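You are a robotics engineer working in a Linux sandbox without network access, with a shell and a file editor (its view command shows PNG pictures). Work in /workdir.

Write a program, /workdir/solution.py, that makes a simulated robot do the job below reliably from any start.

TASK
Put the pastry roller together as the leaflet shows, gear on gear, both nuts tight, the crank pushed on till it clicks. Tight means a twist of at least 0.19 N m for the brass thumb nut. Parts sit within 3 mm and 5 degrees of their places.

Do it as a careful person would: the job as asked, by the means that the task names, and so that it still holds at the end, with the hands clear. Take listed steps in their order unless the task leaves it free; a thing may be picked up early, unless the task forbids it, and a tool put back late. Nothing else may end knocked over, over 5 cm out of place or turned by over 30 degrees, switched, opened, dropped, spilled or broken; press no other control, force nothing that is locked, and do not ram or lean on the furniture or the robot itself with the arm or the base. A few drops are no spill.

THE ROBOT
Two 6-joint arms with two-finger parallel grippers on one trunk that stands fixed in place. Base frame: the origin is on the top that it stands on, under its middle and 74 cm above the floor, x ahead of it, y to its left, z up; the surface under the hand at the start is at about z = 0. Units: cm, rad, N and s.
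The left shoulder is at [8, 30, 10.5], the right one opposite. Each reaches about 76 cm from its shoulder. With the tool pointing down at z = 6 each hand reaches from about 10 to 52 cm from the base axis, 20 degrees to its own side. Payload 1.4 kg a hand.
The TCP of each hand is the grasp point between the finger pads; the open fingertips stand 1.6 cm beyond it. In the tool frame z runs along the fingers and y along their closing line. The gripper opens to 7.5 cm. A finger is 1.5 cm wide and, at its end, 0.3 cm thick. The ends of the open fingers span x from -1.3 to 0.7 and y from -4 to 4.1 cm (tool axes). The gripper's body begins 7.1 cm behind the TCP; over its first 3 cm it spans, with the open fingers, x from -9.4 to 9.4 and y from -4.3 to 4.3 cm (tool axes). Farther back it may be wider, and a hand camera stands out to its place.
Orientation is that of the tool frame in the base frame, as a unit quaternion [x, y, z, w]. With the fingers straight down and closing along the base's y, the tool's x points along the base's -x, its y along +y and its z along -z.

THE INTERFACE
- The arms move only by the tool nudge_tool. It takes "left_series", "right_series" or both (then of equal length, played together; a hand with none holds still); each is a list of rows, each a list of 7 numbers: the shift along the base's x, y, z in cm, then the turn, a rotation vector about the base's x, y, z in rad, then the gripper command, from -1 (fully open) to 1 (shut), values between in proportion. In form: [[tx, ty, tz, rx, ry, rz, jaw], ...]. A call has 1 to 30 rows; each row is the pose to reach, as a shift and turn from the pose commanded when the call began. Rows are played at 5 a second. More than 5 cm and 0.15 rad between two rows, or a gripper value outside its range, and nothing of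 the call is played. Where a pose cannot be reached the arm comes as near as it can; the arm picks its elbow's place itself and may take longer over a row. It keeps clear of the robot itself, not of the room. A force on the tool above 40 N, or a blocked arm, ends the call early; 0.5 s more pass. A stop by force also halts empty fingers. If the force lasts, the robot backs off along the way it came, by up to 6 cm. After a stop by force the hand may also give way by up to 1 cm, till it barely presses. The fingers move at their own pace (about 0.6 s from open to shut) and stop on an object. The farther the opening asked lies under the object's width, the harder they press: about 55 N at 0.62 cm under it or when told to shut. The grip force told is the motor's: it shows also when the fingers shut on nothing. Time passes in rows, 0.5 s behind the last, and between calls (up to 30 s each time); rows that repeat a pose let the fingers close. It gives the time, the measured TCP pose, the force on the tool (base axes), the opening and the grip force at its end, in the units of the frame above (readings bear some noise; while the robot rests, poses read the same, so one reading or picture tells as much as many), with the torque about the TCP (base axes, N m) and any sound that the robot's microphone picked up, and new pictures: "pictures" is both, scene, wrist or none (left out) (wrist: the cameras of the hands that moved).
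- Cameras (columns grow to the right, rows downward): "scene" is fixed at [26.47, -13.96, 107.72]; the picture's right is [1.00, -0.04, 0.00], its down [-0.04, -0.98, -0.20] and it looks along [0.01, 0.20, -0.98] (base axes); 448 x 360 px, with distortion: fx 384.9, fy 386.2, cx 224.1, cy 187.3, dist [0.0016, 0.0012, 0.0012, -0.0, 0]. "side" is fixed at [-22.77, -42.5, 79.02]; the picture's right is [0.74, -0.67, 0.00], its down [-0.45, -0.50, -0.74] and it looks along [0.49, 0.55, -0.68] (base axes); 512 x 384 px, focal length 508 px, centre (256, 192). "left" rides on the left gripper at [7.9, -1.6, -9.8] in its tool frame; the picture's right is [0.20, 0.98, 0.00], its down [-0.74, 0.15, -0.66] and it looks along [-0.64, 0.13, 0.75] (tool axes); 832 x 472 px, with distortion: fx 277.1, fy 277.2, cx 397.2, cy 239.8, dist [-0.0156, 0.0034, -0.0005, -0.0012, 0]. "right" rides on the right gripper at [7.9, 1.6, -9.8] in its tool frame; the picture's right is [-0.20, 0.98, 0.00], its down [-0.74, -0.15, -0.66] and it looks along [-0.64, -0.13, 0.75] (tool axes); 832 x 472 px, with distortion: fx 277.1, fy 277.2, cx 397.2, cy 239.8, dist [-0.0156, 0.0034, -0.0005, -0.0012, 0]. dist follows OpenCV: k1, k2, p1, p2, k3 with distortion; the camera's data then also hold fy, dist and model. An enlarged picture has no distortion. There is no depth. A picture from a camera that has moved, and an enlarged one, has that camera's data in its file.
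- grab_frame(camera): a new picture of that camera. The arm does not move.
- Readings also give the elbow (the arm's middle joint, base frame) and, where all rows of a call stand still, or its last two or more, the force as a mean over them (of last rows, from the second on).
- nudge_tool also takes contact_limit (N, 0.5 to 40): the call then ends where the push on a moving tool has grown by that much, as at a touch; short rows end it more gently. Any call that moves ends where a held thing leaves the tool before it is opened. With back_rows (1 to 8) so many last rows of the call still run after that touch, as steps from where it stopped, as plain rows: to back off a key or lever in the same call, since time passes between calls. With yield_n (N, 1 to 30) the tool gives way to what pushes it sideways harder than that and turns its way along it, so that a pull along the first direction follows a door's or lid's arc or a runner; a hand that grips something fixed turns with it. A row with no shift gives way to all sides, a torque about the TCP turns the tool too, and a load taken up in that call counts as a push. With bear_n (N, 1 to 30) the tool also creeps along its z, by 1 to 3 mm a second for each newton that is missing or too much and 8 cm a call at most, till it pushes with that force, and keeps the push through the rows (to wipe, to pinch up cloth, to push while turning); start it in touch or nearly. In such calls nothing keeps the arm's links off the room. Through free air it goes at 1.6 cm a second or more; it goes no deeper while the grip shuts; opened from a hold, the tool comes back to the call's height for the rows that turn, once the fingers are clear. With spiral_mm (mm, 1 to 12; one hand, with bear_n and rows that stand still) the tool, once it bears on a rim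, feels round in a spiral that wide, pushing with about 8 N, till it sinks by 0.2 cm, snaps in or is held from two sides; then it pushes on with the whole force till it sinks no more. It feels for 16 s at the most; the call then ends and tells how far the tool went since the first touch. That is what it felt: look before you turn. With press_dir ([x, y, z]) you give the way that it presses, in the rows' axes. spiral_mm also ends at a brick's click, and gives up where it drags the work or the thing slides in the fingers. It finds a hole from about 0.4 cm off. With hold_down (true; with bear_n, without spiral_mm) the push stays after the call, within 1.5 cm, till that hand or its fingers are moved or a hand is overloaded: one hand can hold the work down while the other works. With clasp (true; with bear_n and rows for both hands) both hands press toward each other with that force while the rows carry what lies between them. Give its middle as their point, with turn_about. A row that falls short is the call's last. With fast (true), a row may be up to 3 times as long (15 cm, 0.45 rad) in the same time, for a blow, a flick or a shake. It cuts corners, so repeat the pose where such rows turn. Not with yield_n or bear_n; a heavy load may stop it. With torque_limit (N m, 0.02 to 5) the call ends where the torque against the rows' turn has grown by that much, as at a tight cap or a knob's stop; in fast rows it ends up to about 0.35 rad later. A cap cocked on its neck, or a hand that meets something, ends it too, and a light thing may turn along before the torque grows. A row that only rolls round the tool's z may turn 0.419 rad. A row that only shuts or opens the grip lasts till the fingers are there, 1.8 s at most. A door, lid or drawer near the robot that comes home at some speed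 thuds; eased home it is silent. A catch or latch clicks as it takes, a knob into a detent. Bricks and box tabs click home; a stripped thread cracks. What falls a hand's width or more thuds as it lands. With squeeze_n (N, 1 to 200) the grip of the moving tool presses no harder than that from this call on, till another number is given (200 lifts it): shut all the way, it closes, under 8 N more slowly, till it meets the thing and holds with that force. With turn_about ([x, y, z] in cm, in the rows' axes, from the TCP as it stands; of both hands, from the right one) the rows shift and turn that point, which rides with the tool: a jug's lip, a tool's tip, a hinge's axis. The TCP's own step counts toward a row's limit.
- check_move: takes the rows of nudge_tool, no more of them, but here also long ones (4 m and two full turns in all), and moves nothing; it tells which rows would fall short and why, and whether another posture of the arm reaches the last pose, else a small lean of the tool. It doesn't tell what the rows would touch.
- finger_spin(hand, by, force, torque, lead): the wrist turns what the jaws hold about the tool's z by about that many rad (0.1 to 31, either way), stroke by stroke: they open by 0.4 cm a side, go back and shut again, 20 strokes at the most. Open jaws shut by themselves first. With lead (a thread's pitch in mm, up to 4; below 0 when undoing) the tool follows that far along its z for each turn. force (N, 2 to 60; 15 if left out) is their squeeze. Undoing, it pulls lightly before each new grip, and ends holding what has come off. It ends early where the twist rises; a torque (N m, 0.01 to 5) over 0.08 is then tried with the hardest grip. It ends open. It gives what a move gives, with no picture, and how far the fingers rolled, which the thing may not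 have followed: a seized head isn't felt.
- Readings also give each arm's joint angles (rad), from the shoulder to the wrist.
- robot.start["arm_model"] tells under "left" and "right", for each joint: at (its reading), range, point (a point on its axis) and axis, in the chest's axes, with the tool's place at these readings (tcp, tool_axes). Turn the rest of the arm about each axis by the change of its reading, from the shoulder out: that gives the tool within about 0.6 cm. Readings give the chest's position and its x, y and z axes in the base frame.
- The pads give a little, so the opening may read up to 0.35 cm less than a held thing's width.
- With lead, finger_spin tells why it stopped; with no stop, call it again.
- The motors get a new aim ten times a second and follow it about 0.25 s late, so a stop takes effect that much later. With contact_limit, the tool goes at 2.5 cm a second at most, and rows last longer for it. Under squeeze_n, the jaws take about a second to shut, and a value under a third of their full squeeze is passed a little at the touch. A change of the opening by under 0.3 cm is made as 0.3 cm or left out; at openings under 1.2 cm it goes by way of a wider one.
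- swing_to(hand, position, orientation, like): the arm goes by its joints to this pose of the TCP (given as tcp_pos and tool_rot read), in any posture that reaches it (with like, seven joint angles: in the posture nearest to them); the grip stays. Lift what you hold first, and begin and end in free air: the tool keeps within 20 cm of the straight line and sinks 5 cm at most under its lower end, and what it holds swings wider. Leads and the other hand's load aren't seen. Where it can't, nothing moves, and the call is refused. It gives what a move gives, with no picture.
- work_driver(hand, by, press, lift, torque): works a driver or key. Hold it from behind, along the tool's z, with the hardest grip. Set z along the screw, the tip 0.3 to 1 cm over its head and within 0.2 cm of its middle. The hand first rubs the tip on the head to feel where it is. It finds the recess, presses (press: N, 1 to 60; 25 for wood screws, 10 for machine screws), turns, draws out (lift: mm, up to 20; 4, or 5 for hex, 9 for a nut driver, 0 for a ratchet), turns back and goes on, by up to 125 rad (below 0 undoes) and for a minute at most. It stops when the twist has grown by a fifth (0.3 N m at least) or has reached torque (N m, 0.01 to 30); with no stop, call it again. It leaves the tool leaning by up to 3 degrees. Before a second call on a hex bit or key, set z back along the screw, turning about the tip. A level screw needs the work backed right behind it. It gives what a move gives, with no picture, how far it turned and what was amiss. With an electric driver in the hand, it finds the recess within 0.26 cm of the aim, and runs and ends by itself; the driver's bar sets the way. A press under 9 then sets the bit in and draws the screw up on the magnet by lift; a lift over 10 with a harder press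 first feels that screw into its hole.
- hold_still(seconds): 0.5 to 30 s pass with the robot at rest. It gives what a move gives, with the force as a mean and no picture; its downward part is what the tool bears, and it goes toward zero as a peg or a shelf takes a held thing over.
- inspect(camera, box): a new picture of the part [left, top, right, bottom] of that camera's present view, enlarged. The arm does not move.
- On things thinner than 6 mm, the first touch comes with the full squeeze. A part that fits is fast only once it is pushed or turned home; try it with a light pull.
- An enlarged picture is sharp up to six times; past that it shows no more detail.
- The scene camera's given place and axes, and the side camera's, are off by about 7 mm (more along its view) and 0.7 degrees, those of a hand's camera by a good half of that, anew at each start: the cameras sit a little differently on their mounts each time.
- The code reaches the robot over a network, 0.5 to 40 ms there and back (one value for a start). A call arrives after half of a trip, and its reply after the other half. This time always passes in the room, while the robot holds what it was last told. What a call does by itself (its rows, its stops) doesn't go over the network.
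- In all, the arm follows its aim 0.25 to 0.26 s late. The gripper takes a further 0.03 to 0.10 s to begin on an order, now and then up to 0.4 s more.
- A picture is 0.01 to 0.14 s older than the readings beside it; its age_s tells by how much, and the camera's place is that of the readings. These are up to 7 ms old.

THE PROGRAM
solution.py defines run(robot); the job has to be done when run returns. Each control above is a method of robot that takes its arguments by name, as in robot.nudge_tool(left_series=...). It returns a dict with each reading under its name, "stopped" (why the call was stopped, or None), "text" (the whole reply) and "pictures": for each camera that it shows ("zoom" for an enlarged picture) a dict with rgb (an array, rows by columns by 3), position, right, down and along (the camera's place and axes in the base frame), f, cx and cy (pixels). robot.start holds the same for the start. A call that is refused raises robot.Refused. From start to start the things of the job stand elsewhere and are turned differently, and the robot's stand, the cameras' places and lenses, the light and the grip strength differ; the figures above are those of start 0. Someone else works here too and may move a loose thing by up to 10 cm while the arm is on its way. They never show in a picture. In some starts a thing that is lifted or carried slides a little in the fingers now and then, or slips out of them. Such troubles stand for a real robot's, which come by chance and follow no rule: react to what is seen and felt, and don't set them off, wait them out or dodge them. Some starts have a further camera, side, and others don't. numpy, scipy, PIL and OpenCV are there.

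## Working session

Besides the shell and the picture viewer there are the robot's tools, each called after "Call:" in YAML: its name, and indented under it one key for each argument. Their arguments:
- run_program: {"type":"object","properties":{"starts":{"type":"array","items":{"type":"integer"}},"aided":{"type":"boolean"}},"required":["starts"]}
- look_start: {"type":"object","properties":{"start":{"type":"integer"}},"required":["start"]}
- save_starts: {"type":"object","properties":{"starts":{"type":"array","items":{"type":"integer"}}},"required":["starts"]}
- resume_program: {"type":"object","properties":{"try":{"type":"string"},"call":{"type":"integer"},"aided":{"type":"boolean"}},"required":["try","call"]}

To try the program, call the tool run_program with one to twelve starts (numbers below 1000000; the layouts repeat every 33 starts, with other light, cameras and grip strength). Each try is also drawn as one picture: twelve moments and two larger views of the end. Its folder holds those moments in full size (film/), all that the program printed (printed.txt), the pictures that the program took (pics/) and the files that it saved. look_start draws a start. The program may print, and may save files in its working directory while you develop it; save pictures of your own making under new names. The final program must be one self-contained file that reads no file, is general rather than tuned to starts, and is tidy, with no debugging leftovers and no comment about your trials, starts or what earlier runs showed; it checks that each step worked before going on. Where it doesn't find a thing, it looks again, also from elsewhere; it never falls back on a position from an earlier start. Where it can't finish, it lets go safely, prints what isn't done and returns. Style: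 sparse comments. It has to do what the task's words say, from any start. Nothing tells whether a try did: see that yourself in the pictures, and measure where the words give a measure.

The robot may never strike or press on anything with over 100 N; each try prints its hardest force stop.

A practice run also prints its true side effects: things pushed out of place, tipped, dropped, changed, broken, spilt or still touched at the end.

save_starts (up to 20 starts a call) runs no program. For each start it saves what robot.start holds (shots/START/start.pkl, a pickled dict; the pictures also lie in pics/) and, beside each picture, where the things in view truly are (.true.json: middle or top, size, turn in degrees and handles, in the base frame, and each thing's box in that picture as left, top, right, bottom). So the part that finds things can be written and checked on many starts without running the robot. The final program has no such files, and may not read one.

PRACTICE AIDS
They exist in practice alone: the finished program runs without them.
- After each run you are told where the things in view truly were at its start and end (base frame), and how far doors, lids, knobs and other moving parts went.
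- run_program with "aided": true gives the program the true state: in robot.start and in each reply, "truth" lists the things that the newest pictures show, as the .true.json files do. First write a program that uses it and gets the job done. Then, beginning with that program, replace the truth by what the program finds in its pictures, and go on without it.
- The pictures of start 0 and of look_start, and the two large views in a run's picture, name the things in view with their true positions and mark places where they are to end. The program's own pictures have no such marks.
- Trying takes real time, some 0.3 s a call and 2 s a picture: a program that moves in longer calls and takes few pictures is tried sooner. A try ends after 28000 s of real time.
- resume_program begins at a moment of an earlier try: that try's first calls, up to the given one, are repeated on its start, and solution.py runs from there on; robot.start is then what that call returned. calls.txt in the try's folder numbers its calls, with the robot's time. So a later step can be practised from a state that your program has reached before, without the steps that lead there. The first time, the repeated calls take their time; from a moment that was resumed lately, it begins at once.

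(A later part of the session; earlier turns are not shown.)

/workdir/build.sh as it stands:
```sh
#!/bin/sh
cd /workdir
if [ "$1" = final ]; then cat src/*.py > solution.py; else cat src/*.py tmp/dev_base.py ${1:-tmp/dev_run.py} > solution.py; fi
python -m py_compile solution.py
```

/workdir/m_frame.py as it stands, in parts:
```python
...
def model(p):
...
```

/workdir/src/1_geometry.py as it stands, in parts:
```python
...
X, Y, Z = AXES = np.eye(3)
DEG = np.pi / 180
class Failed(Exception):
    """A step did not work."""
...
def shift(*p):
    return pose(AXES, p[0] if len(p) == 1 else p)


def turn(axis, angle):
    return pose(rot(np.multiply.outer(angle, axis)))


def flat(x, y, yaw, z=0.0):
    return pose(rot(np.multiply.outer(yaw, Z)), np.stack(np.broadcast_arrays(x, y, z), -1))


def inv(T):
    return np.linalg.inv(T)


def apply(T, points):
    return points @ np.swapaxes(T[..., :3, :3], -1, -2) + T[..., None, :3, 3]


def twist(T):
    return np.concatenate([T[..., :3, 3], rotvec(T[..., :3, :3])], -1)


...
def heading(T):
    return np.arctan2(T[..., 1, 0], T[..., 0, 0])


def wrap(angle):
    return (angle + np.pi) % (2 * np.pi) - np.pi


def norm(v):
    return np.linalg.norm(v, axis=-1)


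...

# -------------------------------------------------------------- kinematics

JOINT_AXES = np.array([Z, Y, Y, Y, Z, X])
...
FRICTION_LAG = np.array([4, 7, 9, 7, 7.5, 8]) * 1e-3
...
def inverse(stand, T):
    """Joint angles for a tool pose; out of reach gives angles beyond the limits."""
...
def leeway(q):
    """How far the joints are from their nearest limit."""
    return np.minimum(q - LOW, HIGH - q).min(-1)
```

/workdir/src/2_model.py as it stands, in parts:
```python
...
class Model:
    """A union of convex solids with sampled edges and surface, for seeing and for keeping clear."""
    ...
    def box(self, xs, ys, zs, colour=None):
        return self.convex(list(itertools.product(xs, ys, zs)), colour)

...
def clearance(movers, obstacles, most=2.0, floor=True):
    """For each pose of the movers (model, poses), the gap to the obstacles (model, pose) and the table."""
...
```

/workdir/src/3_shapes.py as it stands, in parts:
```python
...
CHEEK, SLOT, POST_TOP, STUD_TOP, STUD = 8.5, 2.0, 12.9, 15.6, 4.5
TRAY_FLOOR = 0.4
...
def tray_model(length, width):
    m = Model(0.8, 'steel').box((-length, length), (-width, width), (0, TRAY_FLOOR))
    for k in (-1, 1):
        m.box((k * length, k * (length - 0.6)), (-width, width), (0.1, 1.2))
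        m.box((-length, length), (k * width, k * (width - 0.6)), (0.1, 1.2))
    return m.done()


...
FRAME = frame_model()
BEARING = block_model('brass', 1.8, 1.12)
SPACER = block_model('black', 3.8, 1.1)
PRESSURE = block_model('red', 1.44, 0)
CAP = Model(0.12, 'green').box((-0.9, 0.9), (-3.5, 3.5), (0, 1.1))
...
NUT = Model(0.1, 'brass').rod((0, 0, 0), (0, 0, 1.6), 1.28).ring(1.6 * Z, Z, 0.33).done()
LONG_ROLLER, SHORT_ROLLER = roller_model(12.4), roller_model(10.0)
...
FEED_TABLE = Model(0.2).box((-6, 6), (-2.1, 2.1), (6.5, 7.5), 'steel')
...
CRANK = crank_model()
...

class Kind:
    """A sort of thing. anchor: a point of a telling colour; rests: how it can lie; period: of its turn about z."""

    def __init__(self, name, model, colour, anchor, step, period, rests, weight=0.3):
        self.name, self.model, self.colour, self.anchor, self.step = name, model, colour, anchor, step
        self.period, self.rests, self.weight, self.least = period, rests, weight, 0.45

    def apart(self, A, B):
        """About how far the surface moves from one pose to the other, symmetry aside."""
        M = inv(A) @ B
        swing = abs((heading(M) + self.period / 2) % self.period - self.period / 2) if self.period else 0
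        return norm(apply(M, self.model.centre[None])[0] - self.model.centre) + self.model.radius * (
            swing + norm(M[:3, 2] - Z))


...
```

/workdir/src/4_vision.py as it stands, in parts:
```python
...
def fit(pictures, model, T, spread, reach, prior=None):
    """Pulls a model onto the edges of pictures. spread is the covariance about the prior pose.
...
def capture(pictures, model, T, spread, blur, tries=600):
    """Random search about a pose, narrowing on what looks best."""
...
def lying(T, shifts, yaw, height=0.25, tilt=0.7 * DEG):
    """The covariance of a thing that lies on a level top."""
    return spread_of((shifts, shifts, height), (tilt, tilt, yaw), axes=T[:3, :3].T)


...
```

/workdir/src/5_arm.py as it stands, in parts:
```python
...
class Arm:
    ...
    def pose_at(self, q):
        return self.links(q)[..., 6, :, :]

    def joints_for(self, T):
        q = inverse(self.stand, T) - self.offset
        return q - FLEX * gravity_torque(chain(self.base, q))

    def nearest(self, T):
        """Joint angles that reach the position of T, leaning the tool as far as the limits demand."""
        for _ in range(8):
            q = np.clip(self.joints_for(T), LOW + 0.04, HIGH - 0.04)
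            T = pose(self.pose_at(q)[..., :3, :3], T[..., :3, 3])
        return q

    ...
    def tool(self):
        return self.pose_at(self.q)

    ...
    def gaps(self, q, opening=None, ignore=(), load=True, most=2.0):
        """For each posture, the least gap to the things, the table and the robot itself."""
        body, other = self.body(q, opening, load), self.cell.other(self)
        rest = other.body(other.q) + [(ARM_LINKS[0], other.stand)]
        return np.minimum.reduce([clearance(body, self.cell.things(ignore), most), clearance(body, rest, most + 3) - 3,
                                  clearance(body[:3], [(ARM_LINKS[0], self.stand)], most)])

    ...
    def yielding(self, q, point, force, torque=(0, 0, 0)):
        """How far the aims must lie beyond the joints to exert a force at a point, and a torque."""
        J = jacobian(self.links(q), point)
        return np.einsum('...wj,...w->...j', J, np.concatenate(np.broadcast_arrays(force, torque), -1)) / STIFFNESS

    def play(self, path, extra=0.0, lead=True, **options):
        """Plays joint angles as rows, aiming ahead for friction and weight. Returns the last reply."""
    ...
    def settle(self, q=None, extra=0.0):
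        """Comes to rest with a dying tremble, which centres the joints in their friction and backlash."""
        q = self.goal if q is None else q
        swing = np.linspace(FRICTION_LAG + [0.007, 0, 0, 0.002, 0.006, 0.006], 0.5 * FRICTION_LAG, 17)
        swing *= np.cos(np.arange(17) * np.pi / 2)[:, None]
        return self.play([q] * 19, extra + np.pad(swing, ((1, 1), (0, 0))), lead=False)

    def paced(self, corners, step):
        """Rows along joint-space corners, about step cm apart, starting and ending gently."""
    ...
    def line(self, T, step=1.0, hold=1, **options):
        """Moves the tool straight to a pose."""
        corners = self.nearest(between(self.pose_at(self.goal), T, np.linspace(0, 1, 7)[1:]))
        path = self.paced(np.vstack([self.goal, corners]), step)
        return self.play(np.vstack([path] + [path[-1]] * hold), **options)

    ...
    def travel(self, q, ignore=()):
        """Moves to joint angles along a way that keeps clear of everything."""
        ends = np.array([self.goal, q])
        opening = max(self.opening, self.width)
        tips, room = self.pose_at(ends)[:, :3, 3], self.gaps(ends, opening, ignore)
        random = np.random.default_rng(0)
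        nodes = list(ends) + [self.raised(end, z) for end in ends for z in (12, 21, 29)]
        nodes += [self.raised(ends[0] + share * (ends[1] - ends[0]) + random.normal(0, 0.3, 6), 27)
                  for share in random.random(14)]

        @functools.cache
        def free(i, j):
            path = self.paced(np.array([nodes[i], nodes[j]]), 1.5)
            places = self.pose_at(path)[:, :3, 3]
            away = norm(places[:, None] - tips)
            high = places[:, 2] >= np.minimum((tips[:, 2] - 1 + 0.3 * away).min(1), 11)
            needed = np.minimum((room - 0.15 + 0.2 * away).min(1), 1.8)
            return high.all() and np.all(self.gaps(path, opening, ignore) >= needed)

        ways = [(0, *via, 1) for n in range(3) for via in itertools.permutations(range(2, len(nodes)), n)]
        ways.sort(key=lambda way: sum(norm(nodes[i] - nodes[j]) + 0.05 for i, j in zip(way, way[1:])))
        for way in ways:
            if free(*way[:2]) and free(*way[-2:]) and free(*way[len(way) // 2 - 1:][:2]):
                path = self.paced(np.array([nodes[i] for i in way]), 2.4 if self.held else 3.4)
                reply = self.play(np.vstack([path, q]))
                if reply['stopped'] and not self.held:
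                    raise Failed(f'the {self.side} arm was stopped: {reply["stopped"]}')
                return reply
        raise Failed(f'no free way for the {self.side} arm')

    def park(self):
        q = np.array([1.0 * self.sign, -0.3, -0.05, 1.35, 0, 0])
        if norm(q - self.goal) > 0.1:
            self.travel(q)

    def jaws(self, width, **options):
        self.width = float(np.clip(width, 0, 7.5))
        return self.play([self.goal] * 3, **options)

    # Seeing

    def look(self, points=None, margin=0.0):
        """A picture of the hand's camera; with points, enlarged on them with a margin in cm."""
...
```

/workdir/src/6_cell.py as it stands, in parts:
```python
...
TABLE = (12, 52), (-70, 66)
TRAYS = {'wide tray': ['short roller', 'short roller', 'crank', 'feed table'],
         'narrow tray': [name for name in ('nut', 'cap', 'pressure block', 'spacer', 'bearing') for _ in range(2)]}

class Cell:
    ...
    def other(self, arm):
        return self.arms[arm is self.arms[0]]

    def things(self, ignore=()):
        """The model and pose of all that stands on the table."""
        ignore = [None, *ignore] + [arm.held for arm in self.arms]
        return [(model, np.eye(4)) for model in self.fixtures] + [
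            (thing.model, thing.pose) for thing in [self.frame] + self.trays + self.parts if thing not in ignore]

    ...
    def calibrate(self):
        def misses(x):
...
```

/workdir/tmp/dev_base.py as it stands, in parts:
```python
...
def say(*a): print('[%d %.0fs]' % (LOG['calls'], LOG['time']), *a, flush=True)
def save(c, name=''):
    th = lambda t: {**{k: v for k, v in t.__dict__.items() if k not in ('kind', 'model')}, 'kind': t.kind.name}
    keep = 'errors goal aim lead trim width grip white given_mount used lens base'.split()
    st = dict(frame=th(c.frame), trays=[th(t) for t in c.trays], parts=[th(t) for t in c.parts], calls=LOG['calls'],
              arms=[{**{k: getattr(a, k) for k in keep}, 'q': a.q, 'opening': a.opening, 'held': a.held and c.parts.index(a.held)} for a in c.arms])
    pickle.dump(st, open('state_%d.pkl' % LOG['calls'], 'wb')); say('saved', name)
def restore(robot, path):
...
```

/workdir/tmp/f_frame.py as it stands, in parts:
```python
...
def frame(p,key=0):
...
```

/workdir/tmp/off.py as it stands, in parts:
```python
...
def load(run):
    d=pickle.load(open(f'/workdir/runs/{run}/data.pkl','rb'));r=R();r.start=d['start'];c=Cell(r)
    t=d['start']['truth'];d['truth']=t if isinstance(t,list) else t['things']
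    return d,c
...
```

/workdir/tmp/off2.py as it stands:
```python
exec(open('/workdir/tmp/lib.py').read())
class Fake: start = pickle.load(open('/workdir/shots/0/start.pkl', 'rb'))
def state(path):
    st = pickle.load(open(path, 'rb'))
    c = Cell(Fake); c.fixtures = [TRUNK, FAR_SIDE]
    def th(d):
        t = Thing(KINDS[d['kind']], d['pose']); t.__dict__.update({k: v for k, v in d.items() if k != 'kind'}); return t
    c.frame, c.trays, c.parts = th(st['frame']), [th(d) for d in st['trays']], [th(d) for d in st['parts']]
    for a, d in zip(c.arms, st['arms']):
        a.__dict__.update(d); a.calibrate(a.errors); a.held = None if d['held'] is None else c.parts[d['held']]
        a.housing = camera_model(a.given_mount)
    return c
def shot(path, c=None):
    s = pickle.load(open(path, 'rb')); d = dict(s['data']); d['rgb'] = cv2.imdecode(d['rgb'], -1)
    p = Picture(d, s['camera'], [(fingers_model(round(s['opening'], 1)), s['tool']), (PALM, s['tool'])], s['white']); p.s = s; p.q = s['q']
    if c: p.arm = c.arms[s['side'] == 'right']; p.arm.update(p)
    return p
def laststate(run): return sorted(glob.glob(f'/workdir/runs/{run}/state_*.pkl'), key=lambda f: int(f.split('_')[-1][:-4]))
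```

View /workdir/tmp/a.png

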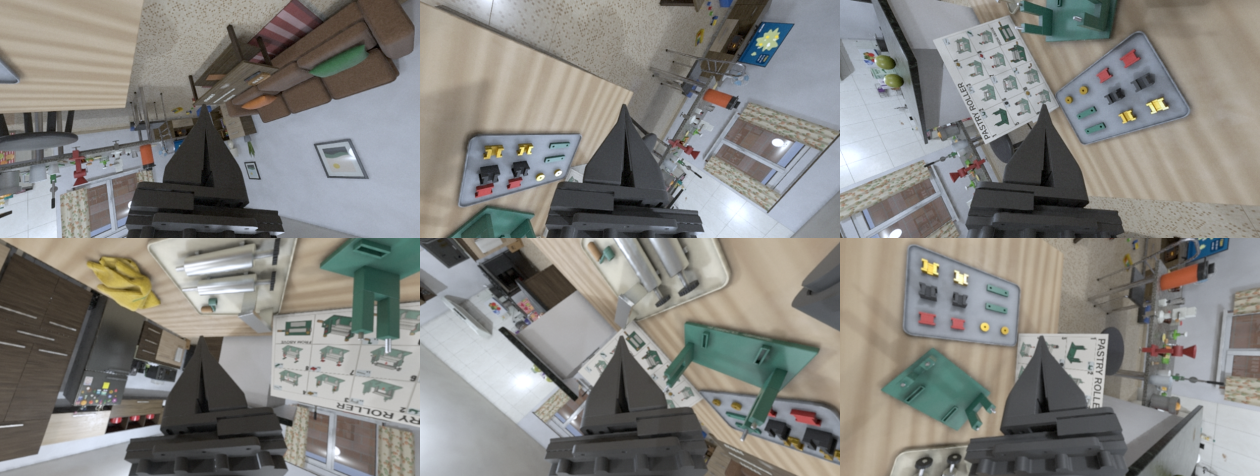

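```bash
cd /workdir && python - <<'EOF'
import re
s=open('src/6_cell.py').read()
s=s.replace("""TRAYS = {'wide tray': ['short roller', 'short roller', 'crank', 'feed table'],
         'narrow tray': [name for name in ('nut', 'cap', 'pressure block', 'spacer', 'bearing') for _ in range(2)]}""",
"""TRAYS = {'narrow tray': [name for name in ('nut', 'cap', 'pressure block', 'spacer', 'bearing') for _ in range(2)],
         'wide tray': ['short roller', 'short roller', 'crank', 'feed table']}""")
open('src/6_cell.py','w').write(s)
EOF
cat > tmp/t2.py <<'EOF'
exec(open('/workdir/tmp/off2.py').read())
c=state(laststate('013_start0')[-1]);L,R=c.arms
def grips(closing, ahead, height, leans=range(-30,31,10), yaws=(0,180)):
    return np.array([turn(Z,(closing+yaw)*DEG)@shift(-ahead,0,height)@turn(Y,np.pi+l*DEG)@shift(0,0,-1) for yaw in yaws for l in leans])
# leeway maps: vertical tool, for radius / height / roll
for z in (10,15,17):
  for lean in (0,10,20):
    print('z',z,'lean',lean)
    for roll in (0,45,90):
        row=[]
        for r in range(14,50,3):
            T=L.base@shift(r,0,z)@turn(Y,np.pi-lean*DEG)@turn(Z,roll*DEG)
            row.append(leeway(inverse(L.base,T)))
        print('  roll',roll,np.array(row).round(2))
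EOF
OMP_NUM_THREADS=1 python tmp/t2.py; python - <<'EOF'
import json,glob,pickle
for s in range(33):
    t=sum([json.load(open(f))['things'] for f in glob.glob(f'/workdir/shots/{s}/pics/*.true.json')],[])
    d={x['name']:x for x in t}
    print(s,[(k[:5],d[k]['centre'][:2],d[k]['yaw']) for k in ('crank','feed table','long-axle roller') if k in d])
EOF
```

```text
z 10 lean 0
  roll 0 [ 0.26  0.29  0.31  0.32  0.31  0.29  0.25  0.2   0.13  0.01 -1.93 -1.91]
  roll 45 [ 0.24  0.28  0.31  0.32  0.32  0.3   0.27  0.22  0.16  0.06 -0.11 -1.92]
  roll 90 [ 0.19  0.25  0.29  0.31  0.32  0.32  0.3   0.27  0.22  0.16  0.06 -0.11]
z 10 lean 10
  roll 0 [0.34 0.4  0.44 0.47 0.48 0.47 0.46 0.43 0.38 0.32 0.22 0.04]
  roll 45 [0.32 0.39 0.43 0.47 0.48 0.49 0.47 0.45 0.41 0.36 0.27 0.14]
  roll 90 [0.27 0.35 0.41 0.46 0.49 0.5  0.51 0.49 0.47 0.43 0.37 0.3 ]
z 10 lean 20
  roll 0 [0.42 0.5  0.57 0.61 0.65 0.66 0.67 0.66 0.63 0.59 0.54 0.46]
  roll 45 [0.4  0.49 0.56 0.61 0.65 0.67 0.68 0.68 0.66 0.62 0.58 0.51]
  roll 90 [0.33 0.44 0.53 0.6  0.66 0.66 0.64 0.63 0.62 0.6  0.6  0.59]
z 15 lean 0
  roll 0 [ 0.06  0.1   0.12  0.12  0.11  0.09  0.05 -0.01 -0.11 -2.05 -2.02 -1.99]
  roll 45 [ 0.05  0.09  0.11  0.12  0.12  0.1   0.07  0.02 -0.07 -0.22 -2.03 -2.  ]
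  roll 90 [ 0.    0.05  0.09  0.11  0.12  0.12  0.1   0.07  0.02 -0.07 -0.22 -2.03]
z 15 lean 10
  roll 0 [ 0.15  0.21  0.24  0.27  0.28  0.28  0.26  0.23  0.17  0.09 -0.08 -1.86]
  roll 45 [ 0.14  0.2   0.24  0.27  0.28  0.29  0.28  0.25  0.21  0.14  0.02 -1.87]
  roll 90 [0.09 0.16 0.22 0.26 0.29 0.3  0.31 0.3  0.27 0.23 0.16 0.05]
z 15 lean 20
  roll 0 [0.25 0.32 0.37 0.42 0.45 0.46 0.47 0.46 0.43 0.39 0.32 0.21]
  roll 45 [0.23 0.31 0.37 0.42 0.45 0.47 0.48 0.48 0.46 0.42 0.37 0.28]
  roll 90 [0.17 0.27 0.35 0.41 0.46 0.49 0.52 0.52 0.52 0.5  0.46 0.41]
z 17 lean 0
  roll 0 [-0.01  0.02  0.04  0.04  0.03  0.01 -0.04 -0.11 -0.24 -2.08 -2.05 -2.02]
  roll 45 [-0.03  0.01  0.03  0.04  0.04  0.02 -0.02 -0.08 -0.18 -2.09 -2.06 -2.03]
  roll 90 [-0.07 -0.02  0.01  0.03  0.04  0.04  0.02 -0.02 -0.08 -0.18 -2.09 -2.06]
z 17 lean 10
  roll 0 [ 0.08  0.13  0.17  0.19  0.2   0.2   0.18  0.14  0.08 -0.02 -1.92 -1.89]
  roll 45 [ 0.07  0.12  0.16  0.19  0.2   0.21  0.19  0.17  0.12  0.04 -0.14 -1.9 ]
  roll 90 [ 0.03  0.09  0.14  0.18  0.21  0.23  0.23  0.21  0.19  0.14  0.06 -0.09]
z 17 lean 20
  roll 0 [0.18 0.25 0.3  0.34 0.37 0.38 0.39 0.37 0.35 0.3  0.22 0.06]
  roll 45 [0.16 0.24 0.3  0.34 0.38 0.4  0.4  0.4  0.38 0.34 0.27 0.17]
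  roll 90 [0.11 0.2  0.28 0.34 0.38 0.42 0.44 0.44 0.44 0.42 0.38 0.32]
0 [('crank', [38.8, -26.9], -8.0), ('feed ', [41.5, -14.1], -98.0), ('long-', [30.3, -18.1], 172.0)]
1 [('crank', [41.4, -28.9], 1.0), ('feed ', [42.0, -18.2], -48.0), ('long-', [31.6, -21.5], 179.0)]
2 [('crank', [41.7, -29.0], 3.0), ('feed ', [42.7, -16.8], -59.0), ('long-', [31.6, -21.9], -179.0)]
3 [('crank', [41.0, -28.0], 7.0), ('feed ', [40.2, -15.0], -83.0), ('long-', [30.4, -21.8], -173.0)]
4 [('crank', [39.0, -27.5], -2.0), ('feed ', [39.3, -15.5], -81.0), ('long-', [29.6, -19.7], 177.0)]
5 [('crank', [41.6, -58.9], 4.0), ('feed ', [41.5, -45.9], -86.0), ('long-', [31.4, -52.0], -176.0)]
6 [('crank', [41.1, -18.6], 4.0), ('feed ', [42.4, -3.3], -104.0), ('long-', [30.9, -11.9], -176.0)]
7 [('crank', [38.0, -57.1], -5.0), ('feed ', [40.0, -44.2], -95.0), ('long-', [29.0, -48.7], 175.0)]
8 [('crank', [39.3, -25.9], -4.0), ('feed ', [41.1, -13.0], -94.0), ('long-', [30.2, -17.6], 175.0)]
9 [('crank', [41.3, -28.4], 2.0), ('feed ', [41.8, -19.6], 20.0), ('long-', [31.3, -21.3], 180.0)]
10 [('crank', [41.1, -27.9], 0.0), ('feed ', [40.7, -12.6], 129.0), ('long-', [31.5, -20.4], 179.0)]
11 [('crank', [39.7, -27.3], 5.0), ('feed ', [42.1, -14.3], 101.0), ('long-', [29.4, -20.6], -177.0)]
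12 [('crank', [40.4, -55.5], 0.0), ('feed ', [39.8, -44.7], -3.0), ('long-', [30.6, -48.1], 178.0)]
13 [('crank', [37.9, -28.8], -9.0), ('feed ', [41.1, -14.2], -120.0), ('long-', [29.5, -20.0], 171.0)]
14 [('crank', [40.4, -27.9], -2.0), ('feed ', [46.9, -15.6], -4.0), ('long-', [30.9, -20.0], 177.0)]
15 [('crank', [41.3, -57.9], 4.0), ('feed ', [45.2, -45.9], 177.0), ('long-', [31.1, -51.1], -177.0)]
16 [('crank', [39.2, -27.4], 1.0), ('feed ', [43.4, -17.4], 6.0), ('long-', [29.4, -20.0], 179.0)]
17 [('crank', [40.4, -25.4], 12.0), ('feed ', [38.5, -12.5], -78.0), ('long-', [29.4, -20.1], -168.0)]
18 [('crank', [40.6, -56.1], 10.0), ('feed ', [39.2, -43.2], -80.0), ('long-', [29.8, -50.4], -170.0)]
19 [('crank', [39.2, -25.5], -2.0), ('feed ', [40.5, -12.6], -92.0), ('long-', [29.8, -17.7], 178.0)]
20 [('crank', [38.6, -57.1], -8.0), ('feed ', [44.8, -49.3], -14.0), ('long-', [30.1, -48.3], 170.0)]
21 [('crank', [38.9, -25.4], 1.0), ('feed ', [39.5, -12.4], -89.0), ('long-', [29.1, -18.1], -179.0)]
22 [('crank', [41.0, -27.4], 0.0), ('feed ', [40.8, -11.3], 162.0), ('long-', [31.3, -19.9], 180.0)]
23 [('crank', [38.0, -27.8], -6.0), ('feed ', [39.2, -16.6], 4.0), ('long-', [29.1, -19.4], 173.0)]
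24 [('crank', [39.8, -27.4], -6.0), ('feed ', [44.2, -16.1], 89.0), ('long-', [30.9, -19.0], 173.0)]
25 [('crank', [42.2, -28.0], 0.0), ('feed ', [43.0, -15.0], -90.0), ('long-', [32.5, -20.5], 180.0)]
26 [('crank', [38.1, -28.5], -10.0), ('feed ', [44.8, -11.6], -89.0), ('long-', [29.9, -19.4], 169.0)]
27 [('crank', [38.7, -57.8], -2.0), ('feed ', [44.6, -48.4], -176.0), ('long-', [29.2, -49.9], 176.0)]
28 [('crank', [42.2, -28.0], 0.0), ('feed ', [39.9, -10.2], 74.0), ('long-', [32.5, -20.5], 179.0)]
29 [('crank', [37.7, -58.7], -12.0), ('feed ', [40.9, -43.4], 12.0), ('long-', [29.8, -49.4], 168.0)]
30 [('crank', [38.9, -27.8], -1.0), ('feed ', [44.9, -18.0], -164.0), ('long-', [29.3, -20.2], 178.0)]
31 [('crank', [41.0, -26.3], 3.0), ('feed ', [40.5, -9.8], 155.0), ('long-', [30.9, -19.4], -177.0)]
32 [('crank', [41.2, -28.0], 0.0), ('feed ', [42.3, -9.6], -89.0), ('long-', [31.4, -20.6], 180.0)]
```

```bash
cd /workdir && grep -n "TRAYS = " -A2 src/6_cell.py && python - <<'EOF'
s=open('src/3_shapes.py').read()
i=s.index('class Kind:')
s=s[:i]+'''def turns(axis, degrees):
    return turn(axis, np.array(degrees) * DEG)


def grips(yaws, spot, leans=range(-30, 31, 10)):
    """Tool poses from above. spot: where the fingertips pinch, toward the camera and up."""
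    return np.array([turn(Z, yaw * DEG) @ shift(-spot[0], 0, spot[1]) @ turn(Y, np.pi + lean * DEG) @ shift(0, 0, -1)
                     for yaw in yaws for lean in leans])


class Kind:
    """A sort of thing. anchor: a point of a telling colour; rests: how it can lie; period: of its turn about z."""

    def __init__(self, name, model, colour, anchor, step, period, rests, least=0.5):
        self.name, self.model, self.colour, self.anchor, self.step = name, model, colour, anchor, step
        self.period, self.rests, self.least = period, rests, least

    def handled(self, width, grips, twins, weight=0.3):
        """width: between the fingers; twins: turns that leave it as good in its seat."""
        self.width, self.grips, self.twins, self.weight = width, grips, twins, weight
        return self

    def apart(self, A, B):
        """About how far the surface moves from one pose to the other, symmetry aside."""
        M = inv(A) @ B
        swing = abs((heading(M) + self.period / 2) % self.period - self.period / 2) if self.period else 0
        return norm(apply(M, self.model.centre[None])[0] - self.model.centre) + self.model.radius * (
            swing + norm(M[:3, 2] - Z))


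class Thing:
    def __init__(self, kind, T, score=0.0):
        self.kind, self.model, self.pose, self.score, self.seat = kind, kind.model, T, score, None

    @property
    def centre(self):
        return apply(self.pose, self.model.centre[None])[0]

    @property
    def points(self):
        return apply(self.pose, self.model.points)

    def covers(self, spots, margin=0.3):
        """Whether spots lie within its footprint."""
        sides = ConvexHull(self.points[:, :2]).equations
        return (spots[..., :2] @ sides[:, :2].T + sides[:, 2]).max(-1) < margin


ON_TABLE, UPRIGHT, ROLLED = [shift(0, 0, 0)], [shift(0, 0, TRAY_FLOOR)], [shift(0, 0, 2.25)]
HALF_TURNS, ROLLS = turns(Z, (0, 180)), turns(X, range(-30, 31, 10))
ROLLER_GRIPS = np.vstack([grips((0, 180), (ahead, -0.4), range(-20, 21, 10)) for ahead in (0, 2.8)])
KINDS = {kind.name: kind for kind in (
    Kind('frame', FRAME, 'green', (0, 0, 1.2), 1.2, 2 * np.pi, ON_TABLE),
    Kind('narrow tray', tray_model(15, 11), 'steel', (0, 0, 0.4), 1.5, np.pi, ON_TABLE),
    Kind('wide tray', tray_model(15, 14), 'steel', (0, 0, 0.4), 1.5, np.pi, ON_TABLE),
    Kind('feed table', FEED_TABLE, 'steel', (0, 0, 7.5), 0.8, np.pi, UPRIGHT, 0.6).handled(
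        4.2, np.vstack([grips((0, 180), (ahead, 6.3)) for ahead in (0, 2.5)]), HALF_TURNS, 1),
    Kind('bearing', BEARING, 'brass', (0, 0.9, 1.8), 0.4, np.pi, UPRIGHT, 0.45).handled(
        2.7, grips((90, 270), (0.75, 1.1)), HALF_TURNS),
    Kind('long roller', LONG_ROLLER, 'black', (-10.6, 0, 0.8), 0.5, 2 * np.pi, ROLLED, 0.6).handled(
        3.6, ROLLER_GRIPS, ROLLS, 3),
    Kind('spacer', SPACER, 'black', (0, 0, 2.9), 0.4, np.pi, UPRIGHT).handled(
        2.7, grips((90, 270), (0.3, 2.3)), HALF_TURNS),
    Kind('short roller', SHORT_ROLLER, 'black', (-10.6, 0, 0.8), 0.5, 2 * np.pi, ROLLED, 0.6).handled(
        3.6, ROLLER_GRIPS, ROLLS, 3),
    Kind('pressure block', PRESSURE, 'red', (0, 0, 1.4), 0.4, np.pi, UPRIGHT).handled(
        2.7, grips((90, 270), (0.2, 1.25)), HALF_TURNS),
    Kind('cap', CAP, 'green', (0, 0, 1.1), 0.4, np.pi, UPRIGHT, 0.65).handled(
        1.8, grips((90, 270), (0.2, 0.95)), HALF_TURNS),
    Kind('nut', NUT, 'brass', (0.7, 0, 1.6), 0.3, 0, UPRIGHT, 0.75).handled(
        2.56, grips(range(0, 360, 30), (0.1, 1.0), (-15, 0, 15)), turns(Z, range(0, 360, 15))),
    Kind('crank', CRANK, 'green', (1.2, 0, 0.5), 0.4, 2 * np.pi,
         [shift(0, 0, 1.5), shift(0, 0, 1.5) @ turn(X, np.pi)]).handled(
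        2.2, shift(4.7, 4.4, 0) @ turns(X, (0, 180))[:, None] @ grips((0, 180), (0, 0)), turns(X, range(0, 360, 15))))}
KINDS['crank'].grips = KINDS['crank'].grips.reshape(-1, 4, 4)


class Seat:
    """The place of a part in the frame's axes. It goes in against the direction out, from depth cm away."""

    def __init__(self, name, place, depth, out=Z):
        self.kind, self.pose, self.depth, self.out = KINDS[name], shift(place), depth, out


def pair(name, y, z, entry):
    return [Seat(name, (side * CHEEK, y, z), entry - z) for side in (-1, 1)]


SEATS = [Seat('feed table', (0, -4, 1.2), 1.03), *pair('bearing', SLOT, 5.9, POST_TOP),
         Seat('long roller', (0, SLOT, 7.07), POST_TOP + 0.5 - 7.07), *pair('spacer', SLOT, 7.7, POST_TOP),
         Seat('short roller', (0, SLOT, 10.9), POST_TOP + 0.5 - 10.9), *pair('pressure block', SLOT, 11.5, POST_TOP),
         *pair('cap', SLOT, 12.94, STUD_TOP), *pair('nut', STUD, 14.04, STUD_TOP),
         Seat('crank', (10.8, SLOT, 7.07), 1.6, X)]
'''
open('src/3_shapes.py','w').write(s)
EOF
cat > tmp/t3.py <<'EOF'
exec(open('/workdir/tmp/off2.py').read())
c=state(laststate('013_start0')[-1]);L,R=c.arms
for a in c.arms: a.calibrate(np.zeros(18))
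def lee(arm,F,seat):
    k=seat.kind
    G=(k.twins[:,None]@k.grips).reshape(-1,4,4)
    lean=np.arccos(np.clip(-(k.grips[:,2,2]),-1,1)); ok=np.tile((np.abs(k.grips[:,2,2])>np.cos(21*DEG)),len(k.twins))
    G=G[ok][::1 if len(G)<200 else 7]
    T=F[:,None]@seat.pose
    return np.minimum(leeway(inverse(arm.stand,T@G)),leeway(inverse(arm.stand,T@shift(seat.out*(seat.depth+.6))@G))).max(1)
P=np.array(list(itertools.product(range(14,34,2),range(4,20,2),range(-180,180,10))));F=flat(P[:,0],P[:,1],P[:,2]*DEG)
A=np.array([[lee(a,F,s) for s in SEATS] for a in c.arms])
small=[i for i,s in enumerate(SEATS) if s.kind.name in TRAYS['narrow tray']];big=[0,3,6,13]
sc=np.minimum(A[0][small].min(0),A[1][big].min(0))
print([s.kind.name[:4] for s in SEATS])
for i in np.argsort(-sc)[:8]: print(P[i],sc[i].round(2),A[0,:,i].round(2),A[1,big,i].round(2))
sc=np.minimum(A[0][:13].min(0),A[1][13])
print('left all')
for i in np.argsort(-sc)[:8]: print(P[i],sc[i].round(2),A[0,:,i].round(2),A[1,big,i].round(2))
P[:,1]-=30;F=flat(P[:,0],P[:,1],P[:,2]*DEG)
A=np.array([[lee(a,F,s) for s in SEATS] for a in c.arms])
print('B');sc=A[1].min(0)
for i in np.argsort(-sc)[:12]: print(P[i],sc[i].round(2),A[1,:,i].round(2),A[0,13,i].round(2))
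EOF
OMP_NUM_THREADS=1 python tmp/t3.py
```

```text
6:TRAYS = {'narrow tray': [name for name in ('nut', 'cap', 'pressure block', 'spacer', 'bearing') for _ in range(2)],
7-         'wide tray': ['short roller', 'short roller', 'crank', 'feed table']}
8-Traceback (most recent call last):
  File "/workdir/tmp/t3.py", line 12, in <module>
    A=np.array([[lee(a,F,s) for s in SEATS] for a in c.arms])
                 ~~~^^^^^^^
  File "/workdir/tmp/t3.py", line 10, in lee
    return np.minimum(leeway(inverse(arm.stand,T@G)),leeway(inverse(arm.stand,T@shift(seat.out*(seat.depth+.6))@G))).max(1)
                             ~~~~~~~^^^^^^^^^^^^^^^
  File "/workdir/src/1_geometry.py", line 118, in inverse
    M = rot(-yaw[..., None] * Z) @ F[..., :3, :3]
        ~~~^^^^^^^^^^^^^^^^^^^^^
  File "/workdir/src/1_geometry.py", line 22, in rot
    return Rotation.from_rotvec(np.array(vector, float)).as_matrix()
           ~~~~~~~~~~~~~~~~~~~~^^^^^^^^^^^^^^^^^^^^^^^^^
  File "scipy/spatial/transform/_rotation.pyx", line 1280, in scipy.spatial.transform._rotation.Rotation.from_rotvec
ValueError: Expected `rot_vec` to have shape (3,) or (N, 3), got (2880, 40, 3)
```

```bash
cd /workdir && python - <<'EOF'
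s=open('src/1_geometry.py').read()
s=s.replace("""    return Rotation.from_rotvec(np.array(vector, float)).as_matrix()
""","""    vector = np.array(vector, float)
    return Rotation.from_rotvec(vector.reshape(-1, 3)).as_matrix().reshape(vector.shape + (3,))
""")
open('src/1_geometry.py','w').write(s)
EOF
OMP_NUM_THREADS=1 python tmp/t3.py
```

```text
['feed', 'bear', 'bear', 'long', 'spac', 'spac', 'shor', 'pres', 'pres', 'cap', 'cap', 'nut', 'nut', 'cran']
[  14    8 -160] 0.24 [0.28 0.4  0.4  0.56 0.36 0.36 0.64 0.4  0.4  0.31 0.31 0.24 0.24 0.63] [0.33 0.86 0.88 0.72]
[  26   18 -120] 0.24 [0.28 0.4  0.4  0.57 0.36 0.36 0.64 0.4  0.4  0.31 0.31 0.24 0.24 0.79] [0.32 0.29 0.29 0.5 ]
[  18   10 -150] 0.24 [0.28 0.4  0.4  0.57 0.36 0.36 0.64 0.4  0.4  0.31 0.31 0.24 0.24 0.68] [0.39 0.86 0.86 0.83]
[  20   12 -140] 0.24 [0.27 0.4  0.4  0.56 0.36 0.35 0.63 0.4  0.4  0.31 0.3  0.24 0.24 0.77] [0.43 0.78 0.78 0.72]
[  24   16 -130] 0.24 [0.27 0.4  0.4  0.56 0.35 0.36 0.63 0.4  0.4  0.3  0.31 0.24 0.24 0.8 ] [0.36 0.58 0.58 0.8 ]
[26  6 40] 0.24 [0.27 0.43 0.43 0.66 0.38 0.38 0.7  0.42 0.42 0.33 0.33 0.24 0.24 0.89] [0.62 0.73 0.73 0.37]
[  16   10 -150] 0.24 [0.27 0.4  0.39 0.56 0.35 0.35 0.62 0.4  0.39 0.3  0.3  0.24 0.24 0.68] [0.38 0.87 0.87 0.86]
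[  22   12 -140] 0.24 [0.29 0.41 0.41 0.59 0.36 0.37 0.66 0.41 0.41 0.31 0.32 0.24 0.24 0.81] [0.43 0.75 0.75 0.76]
left all
[  14    8 -160] 0.24 [0.28 0.4  0.4  0.56 0.36 0.36 0.64 0.4  0.4  0.31 0.31 0.24 0.24 0.63] [0.33 0.86 0.88 0.72]
[  26   18 -120] 0.24 [0.28 0.4  0.4  0.57 0.36 0.36 0.64 0.4  0.4  0.31 0.31 0.24 0.24 0.79] [0.32 0.29 0.29 0.5 ]
[  18   10 -150] 0.24 [0.28 0.4  0.4  0.57 0.36 0.36 0.64 0.4  0.4  0.31 0.31 0.24 0.24 0.68] [0.39 0.86 0.86 0.83]
[  24   16 -130] 0.24 [0.27 0.4  0.4  0.56 0.35 0.36 0.63 0.4  0.4  0.3  0.31 0.24 0.24 0.8 ] [0.36 0.58 0.58 0.8 ]
[  20   12 -140] 0.24 [0.27 0.4  0.4  0.56 0.36 0.35 0.63 0.4  0.4  0.31 0.3  0.24 0.24 0.77] [0.43 0.78 0.78 0.72]
[26  6 40] 0.24 [0.27 0.43 0.43 0.66 0.38 0.38 0.7  0.42 0.42 0.33 0.33 0.24 0.24 0.89] [0.62 0.73 0.73 0.37]
[  16   10 -150] 0.24 [0.27 0.4  0.39 0.56 0.35 0.35 0.62 0.4  0.39 0.3  0.3  0.24 0.24 0.68] [0.38 0.87 0.87 0.86]
[  22   12 -140] 0.24 [0.29 0.41 0.41 0.59 0.36 0.37 0.66 0.41 0.41 0.31 0.32 0.24 0.24 0.81] [0.43 0.75 0.75 0.76]
B
[ 28 -22 -70] 0.24 [0.28 0.4  0.4  0.56 0.36 0.36 0.64 0.4  0.4  0.31 0.31 0.24 0.24 0.8 ] -1.46
[ 26 -18 -60] 0.24 [0.28 0.4  0.4  0.57 0.36 0.36 0.64 0.4  0.4  0.31 0.31 0.24 0.24 0.8 ] -1.46
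[ 24 -16 -50] 0.24 [0.27 0.4  0.4  0.56 0.36 0.35 0.63 0.4  0.4  0.31 0.3  0.24 0.24 0.78] -0.07
[ 20 -12 -40] 0.24 [0.27 0.4  0.4  0.56 0.35 0.36 0.63 0.4  0.4  0.3  0.31 0.24 0.24 0.8 ] 0.77
[ 28 -26 -80] 0.24 [0.26 0.39 0.39 0.54 0.35 0.35 0.61 0.39 0.39 0.3  0.3  0.24 0.24 0.79] -1.46
[ 26 -20 -60] 0.24 [0.27 0.4  0.39 0.56 0.35 0.35 0.62 0.4  0.39 0.3  0.3  0.24 0.24 0.78] -1.46
[ 30 -26 -80] 0.24 [0.29 0.41 0.41 0.59 0.37 0.37 0.66 0.41 0.41 0.32 0.31 0.24 0.24 0.8 ] -1.46
[ 22 -12 -40] 0.24 [0.29 0.41 0.41 0.59 0.37 0.36 0.66 0.41 0.41 0.32 0.31 0.24 0.24 0.8 ] 0.5
[ 24 -14 -50] 0.24 [0.29 0.41 0.41 0.59 0.36 0.37 0.66 0.41 0.41 0.31 0.32 0.24 0.24 0.81] -0.17
[ 28 -24 -70] 0.24 [0.28 0.4  0.39 0.57 0.36 0.35 0.63 0.4  0.39 0.31 0.3  0.24 0.24 0.78] -1.46
[ 22 -14 -50] 0.24 [0.28 0.39 0.4  0.57 0.35 0.36 0.63 0.39 0.4  0.3  0.31 0.24 0.24 0.81] -0.18
[ 22 -14 -40] 0.24 [0.28 0.4  0.39 0.57 0.36 0.35 0.63 0.4  0.39 0.31 0.3  0.24 0.24 0.78] -0.13
```

```bash
cd /workdir && python - <<'EOF'
s=open('src/1_geometry.py').read()
s=s.replace('''# -------------------------------------------------------------- kinematics
''','''def shortest_way(nodes, free):
    """The shortest way from node 0 to node 1 by up to two others whose legs are all free."""
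    free = functools.cache(free)
    ways = [(0, *via, 1) for n in range(3) for via in itertools.permutations(range(2, len(nodes)), n)]
    ways.sort(key=lambda way: sum(norm(nodes[i] - nodes[j]) + 0.05 for i, j in zip(way, way[1:])))
    for way in ways:
        if free(*way[:2]) and free(*way[-2:]) and free(*way[len(way) // 2 - 1:][:2]):
            return np.array([nodes[i] for i in way])
    raise Failed('there is no free way')


# -------------------------------------------------------------- kinematics
''')
open('src/1_geometry.py','w').write(s)
s=open('src/5_arm.py').read()
a=s.index("        @functools.cache\n        def free(i, j):"); b=s.index("    def park(self):")
s=s[:a]+'''        def free(i, j):
            path = self.paced(np.array([nodes[i], nodes[j]]), 1.5)
            places = self.pose_at(path)[:, :3, 3]
            away = norm(places[:, None] - tips)
            high = places[:, 2] >= np.minimum((tips[:, 2] - 1 + 0.3 * away).min(1), 11)
            needed = np.minimum((room - 0.15 + 0.2 * away).min(1), 1.8)
            return high.all() and np.all(self.gaps(path, opening, ignore) >= needed)

        reply = self.play(np.vstack([self.paced(shortest_way(nodes, free), 2.4 if self.held else 3.4), q]))
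        if reply['stopped'] and not self.held:
            raise Failed(f'the {self.side} arm was stopped: {reply["stopped"]}')
        return reply

    def reach(self, T, tolerance=0.04):
        """Comes to rest at a pose close by, trimming the aim by what it misses."""
        if norm(T[:3, 3] - self.pose_at(self.goal)[:3, 3]) > 0.5:
            self.line(T)
        q = self.nearest(T)
        for _ in range(3):
            self.settle(q)
            self.trim = np.clip(self.trim + 0.6 * (q - self.q), -FRICTION_LAG, FRICTION_LAG)
            if norm(self.miss()) < tolerance:
                break

    def miss(self):
        """From where the fingertips should be to where they are."""
        return np.subtract(*apply(self.pose_at(np.array([self.q, self.goal])), 1.6 * Z[None])[:, 0])

'''+s[b:]
open('src/5_arm.py','w').write(s)
EOF
cat > src/7_frame.py <<'EOF'


# -------------------------------------------------------- moving the frame

PLATE = Model(1.2).box((-10.5, 10.5), (-7, 7), (0, 1.2)).done()
FEET = np.array(list(itertools.product((-9, 9), (-6, 6), (0,))), float)
CHEEK_GRIPS = np.vstack([shift(side * CHEEK, SLOT, 0) @ grips((0, 180), (0.2, 8.6), (-15, 0, 15)) for side in (-1, 1)])


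def planar(T):
    """Position and heading, the heading scaled to the cm that the frame's corners move."""
    return np.r_[T[:2, 3], 12 * heading(T)]


def spatial(place):
    return flat(place[..., 0], place[..., 1], place[..., 2] / 12)


def frame_route(cell, goal):
    """Poses 1.5 cm apart by which the frame can slide to a goal."""
    start, goal = planar(cell.frame.pose), planar(goal)
    goal[2] = start[2] + 12 * wrap((goal[2] - start[2]) / 12)
    random = np.random.default_rng(0)
    nodes = [start, goal] + [start + share * (goal - start) + random.normal(0, (4, 3, 5)) for share in random.random(40)]
    obstacles = cell.things([cell.frame])
    room = clearance([(PLATE, spatial(np.array([start, goal])))], obstacles, floor=False)

    def leg(a, b):
        return np.linspace(a, b, int(norm(b - a) / 1.5) + 2)[1:]

    def free(i, j):
        places = leg(nodes[i], nodes[j])
        needed = np.minimum((room - 0.2 + 0.1 * norm(places[:, None] - [start, goal])).min(1), 1.8)
        return np.all(clearance([(PLATE, spatial(places))], obstacles, floor=False) >= needed)

    way = shortest_way(nodes, free)
    return spatial(np.vstack([start] + [leg(a, b) for a, b in zip(way, way[1:])]))


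def drag(cell, arm, route):
    """Slides the gripped frame along a route, adding as much force as its friction turns out to need."""
    grip = inv(cell.frame.pose) @ arm.tool
    places = np.array([planar(T) for T in route])
    places[:, 2] = 12 * np.unwrap(places[:, 2] / 12)
    place, done, effort = places[0], 0, 10.0
    for _ in range(len(route) + 12):
        done += np.argmin(norm(places[done:] - place))
        target = places[min(done + 2, len(route) - 1)]
        way = target - place
        if done >= len(route) - 2 and norm(way) < 0.8:
            break
        feet = apply(spatial(np.array([place, target])), FEET)
        slides = feet[1] - feet[0]
        forces = effort / 4 * slides / (norm(slides)[:, None] + 0.2 * norm(way))
        q = arm.nearest(spatial(target) @ grip)
        extra = sum(arm.yielding(q, foot, force) for foot, force in zip(feet[1], forces))
        before = arm.aim - arm.trim - arm.goal
        arm.play(np.linspace(arm.goal, q, 6)[1:], np.linspace(before, extra, 6)[1:], lead=False)
        yaw = heading(arm.tool @ inv(grip) @ turn(Z, np.pi / 2)) - np.pi / 2
        now = planar(shift(arm.tool[:3, 3]) @ turn(Z, yaw) @ shift(-grip[:3, 3]))
        now[2] = place[2] + 12 * wrap((now[2] - place[2]) / 12)
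        share = (now - place) @ way / (way @ way)
        say('drag', done, len(route), now, 'eff %.1f share %.2f' % (effort, share), arm.miss(), arm.reading['force'], arm.opening)
        effort, place = np.clip(effort + 2.5 * (0.85 - share), 4, 32), now
    for _ in range(2):
        before = arm.aim - arm.trim - arm.q
        arm.play([arm.q] * 5, np.linspace(before, 0 * before, 6)[1:], lead=False)
    cell.frame.pose = spatial(place)


def move_frame(cell, goal):
    for _ in range(6):
        if norm(apply(cell.frame.pose, FEET) - apply(goal, FEET)).max() < 2:
            return
        route, choices = frame_route(cell, goal), []
        for arm, grip in itertools.product(cell.arms, CHEEK_GRIPS):
            q = arm.joints_for(route @ grip)
            good = (leeway(q) > 0.14) & (arm.gaps(q, 7.5, [cell.frame]) > 1)
            reach = np.argmin(np.r_[good, False])
            if reach > 1 and arm.gaps(q[:1], 7.5)[0] > 0.15:
                choices.append((reach + 6 * np.minimum(leeway(q[:reach]), 0.4).mean() + 30 * abs(grip[2, 2]), reach, arm, grip))
        if not choices:
            raise Failed('no hand can take the frame')
        _, reach, arm, grip = max(choices, key=lambda choice: choice[0])
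        say('frame grip', arm.side, reach, len(route), grip[:3, 3], grip[:3, 0])
        cell.other(arm).park()
        arm.width = 7.5
        arm.travel(arm.nearest(shift(0, 0, 8.5) @ cell.frame.pose @ grip))
        arm.settle()
        cell.see_frame(arm)
        arm.line(shift(0, 0, 5.6) @ cell.frame.pose @ grip)
        arm.reach(shift(0, 0, 5.3) @ cell.frame.pose @ grip, 0.1)
        arm.line(cell.frame.pose @ grip, contact_limit=12)
        say('down', arm.miss())
        if norm(arm.miss()) < 0.8:
            arm.jaws(0)
            drag(cell, arm, route[:reach])
            arm.jaws(7.5)
        arm.line(shift(0, 0, 8.5) @ arm.tool)
        arm.settle()
        was = planar(cell.frame.pose)
        cell.see_frame(arm)
        say('frame', was, planar(cell.frame.pose), planar(goal))
EOF
cat >> src/6_cell.py <<'EOF'

    def see_frame(self, arm):
        picture = arm.look(self.frame.points, 2)
        T = self.frame.pose
        spread = lying(T, 0.8, 4 * DEG, 0.2, 0.5 * DEG)
        T, _, found = fit([picture], FRAME, capture([picture], FRAME, T, spread, 0.6), spread, 0.4, T)
        say('see_frame', found, twist(inv(self.frame.pose) @ T))
        self.frame.pose = flat(*T[:2, 3], heading(T))
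EOF
cat > tmp/x1.py <<'EOF'

def run(robot):
    c = restore(robot, '/workdir/runs/013_start0/state_89.pkl')
    try:
        move_frame(c, flat(21, 12, -138 * DEG))
    finally:
        save(c)
EOF
./build.sh tmp/x1.py; tail -3 runs/013_start0/calls.txt | cut -c1-200
```

```text
87 279.2 s nudge_tool
88 283.5 s nudge_tool
89 283.5 s inspect
```

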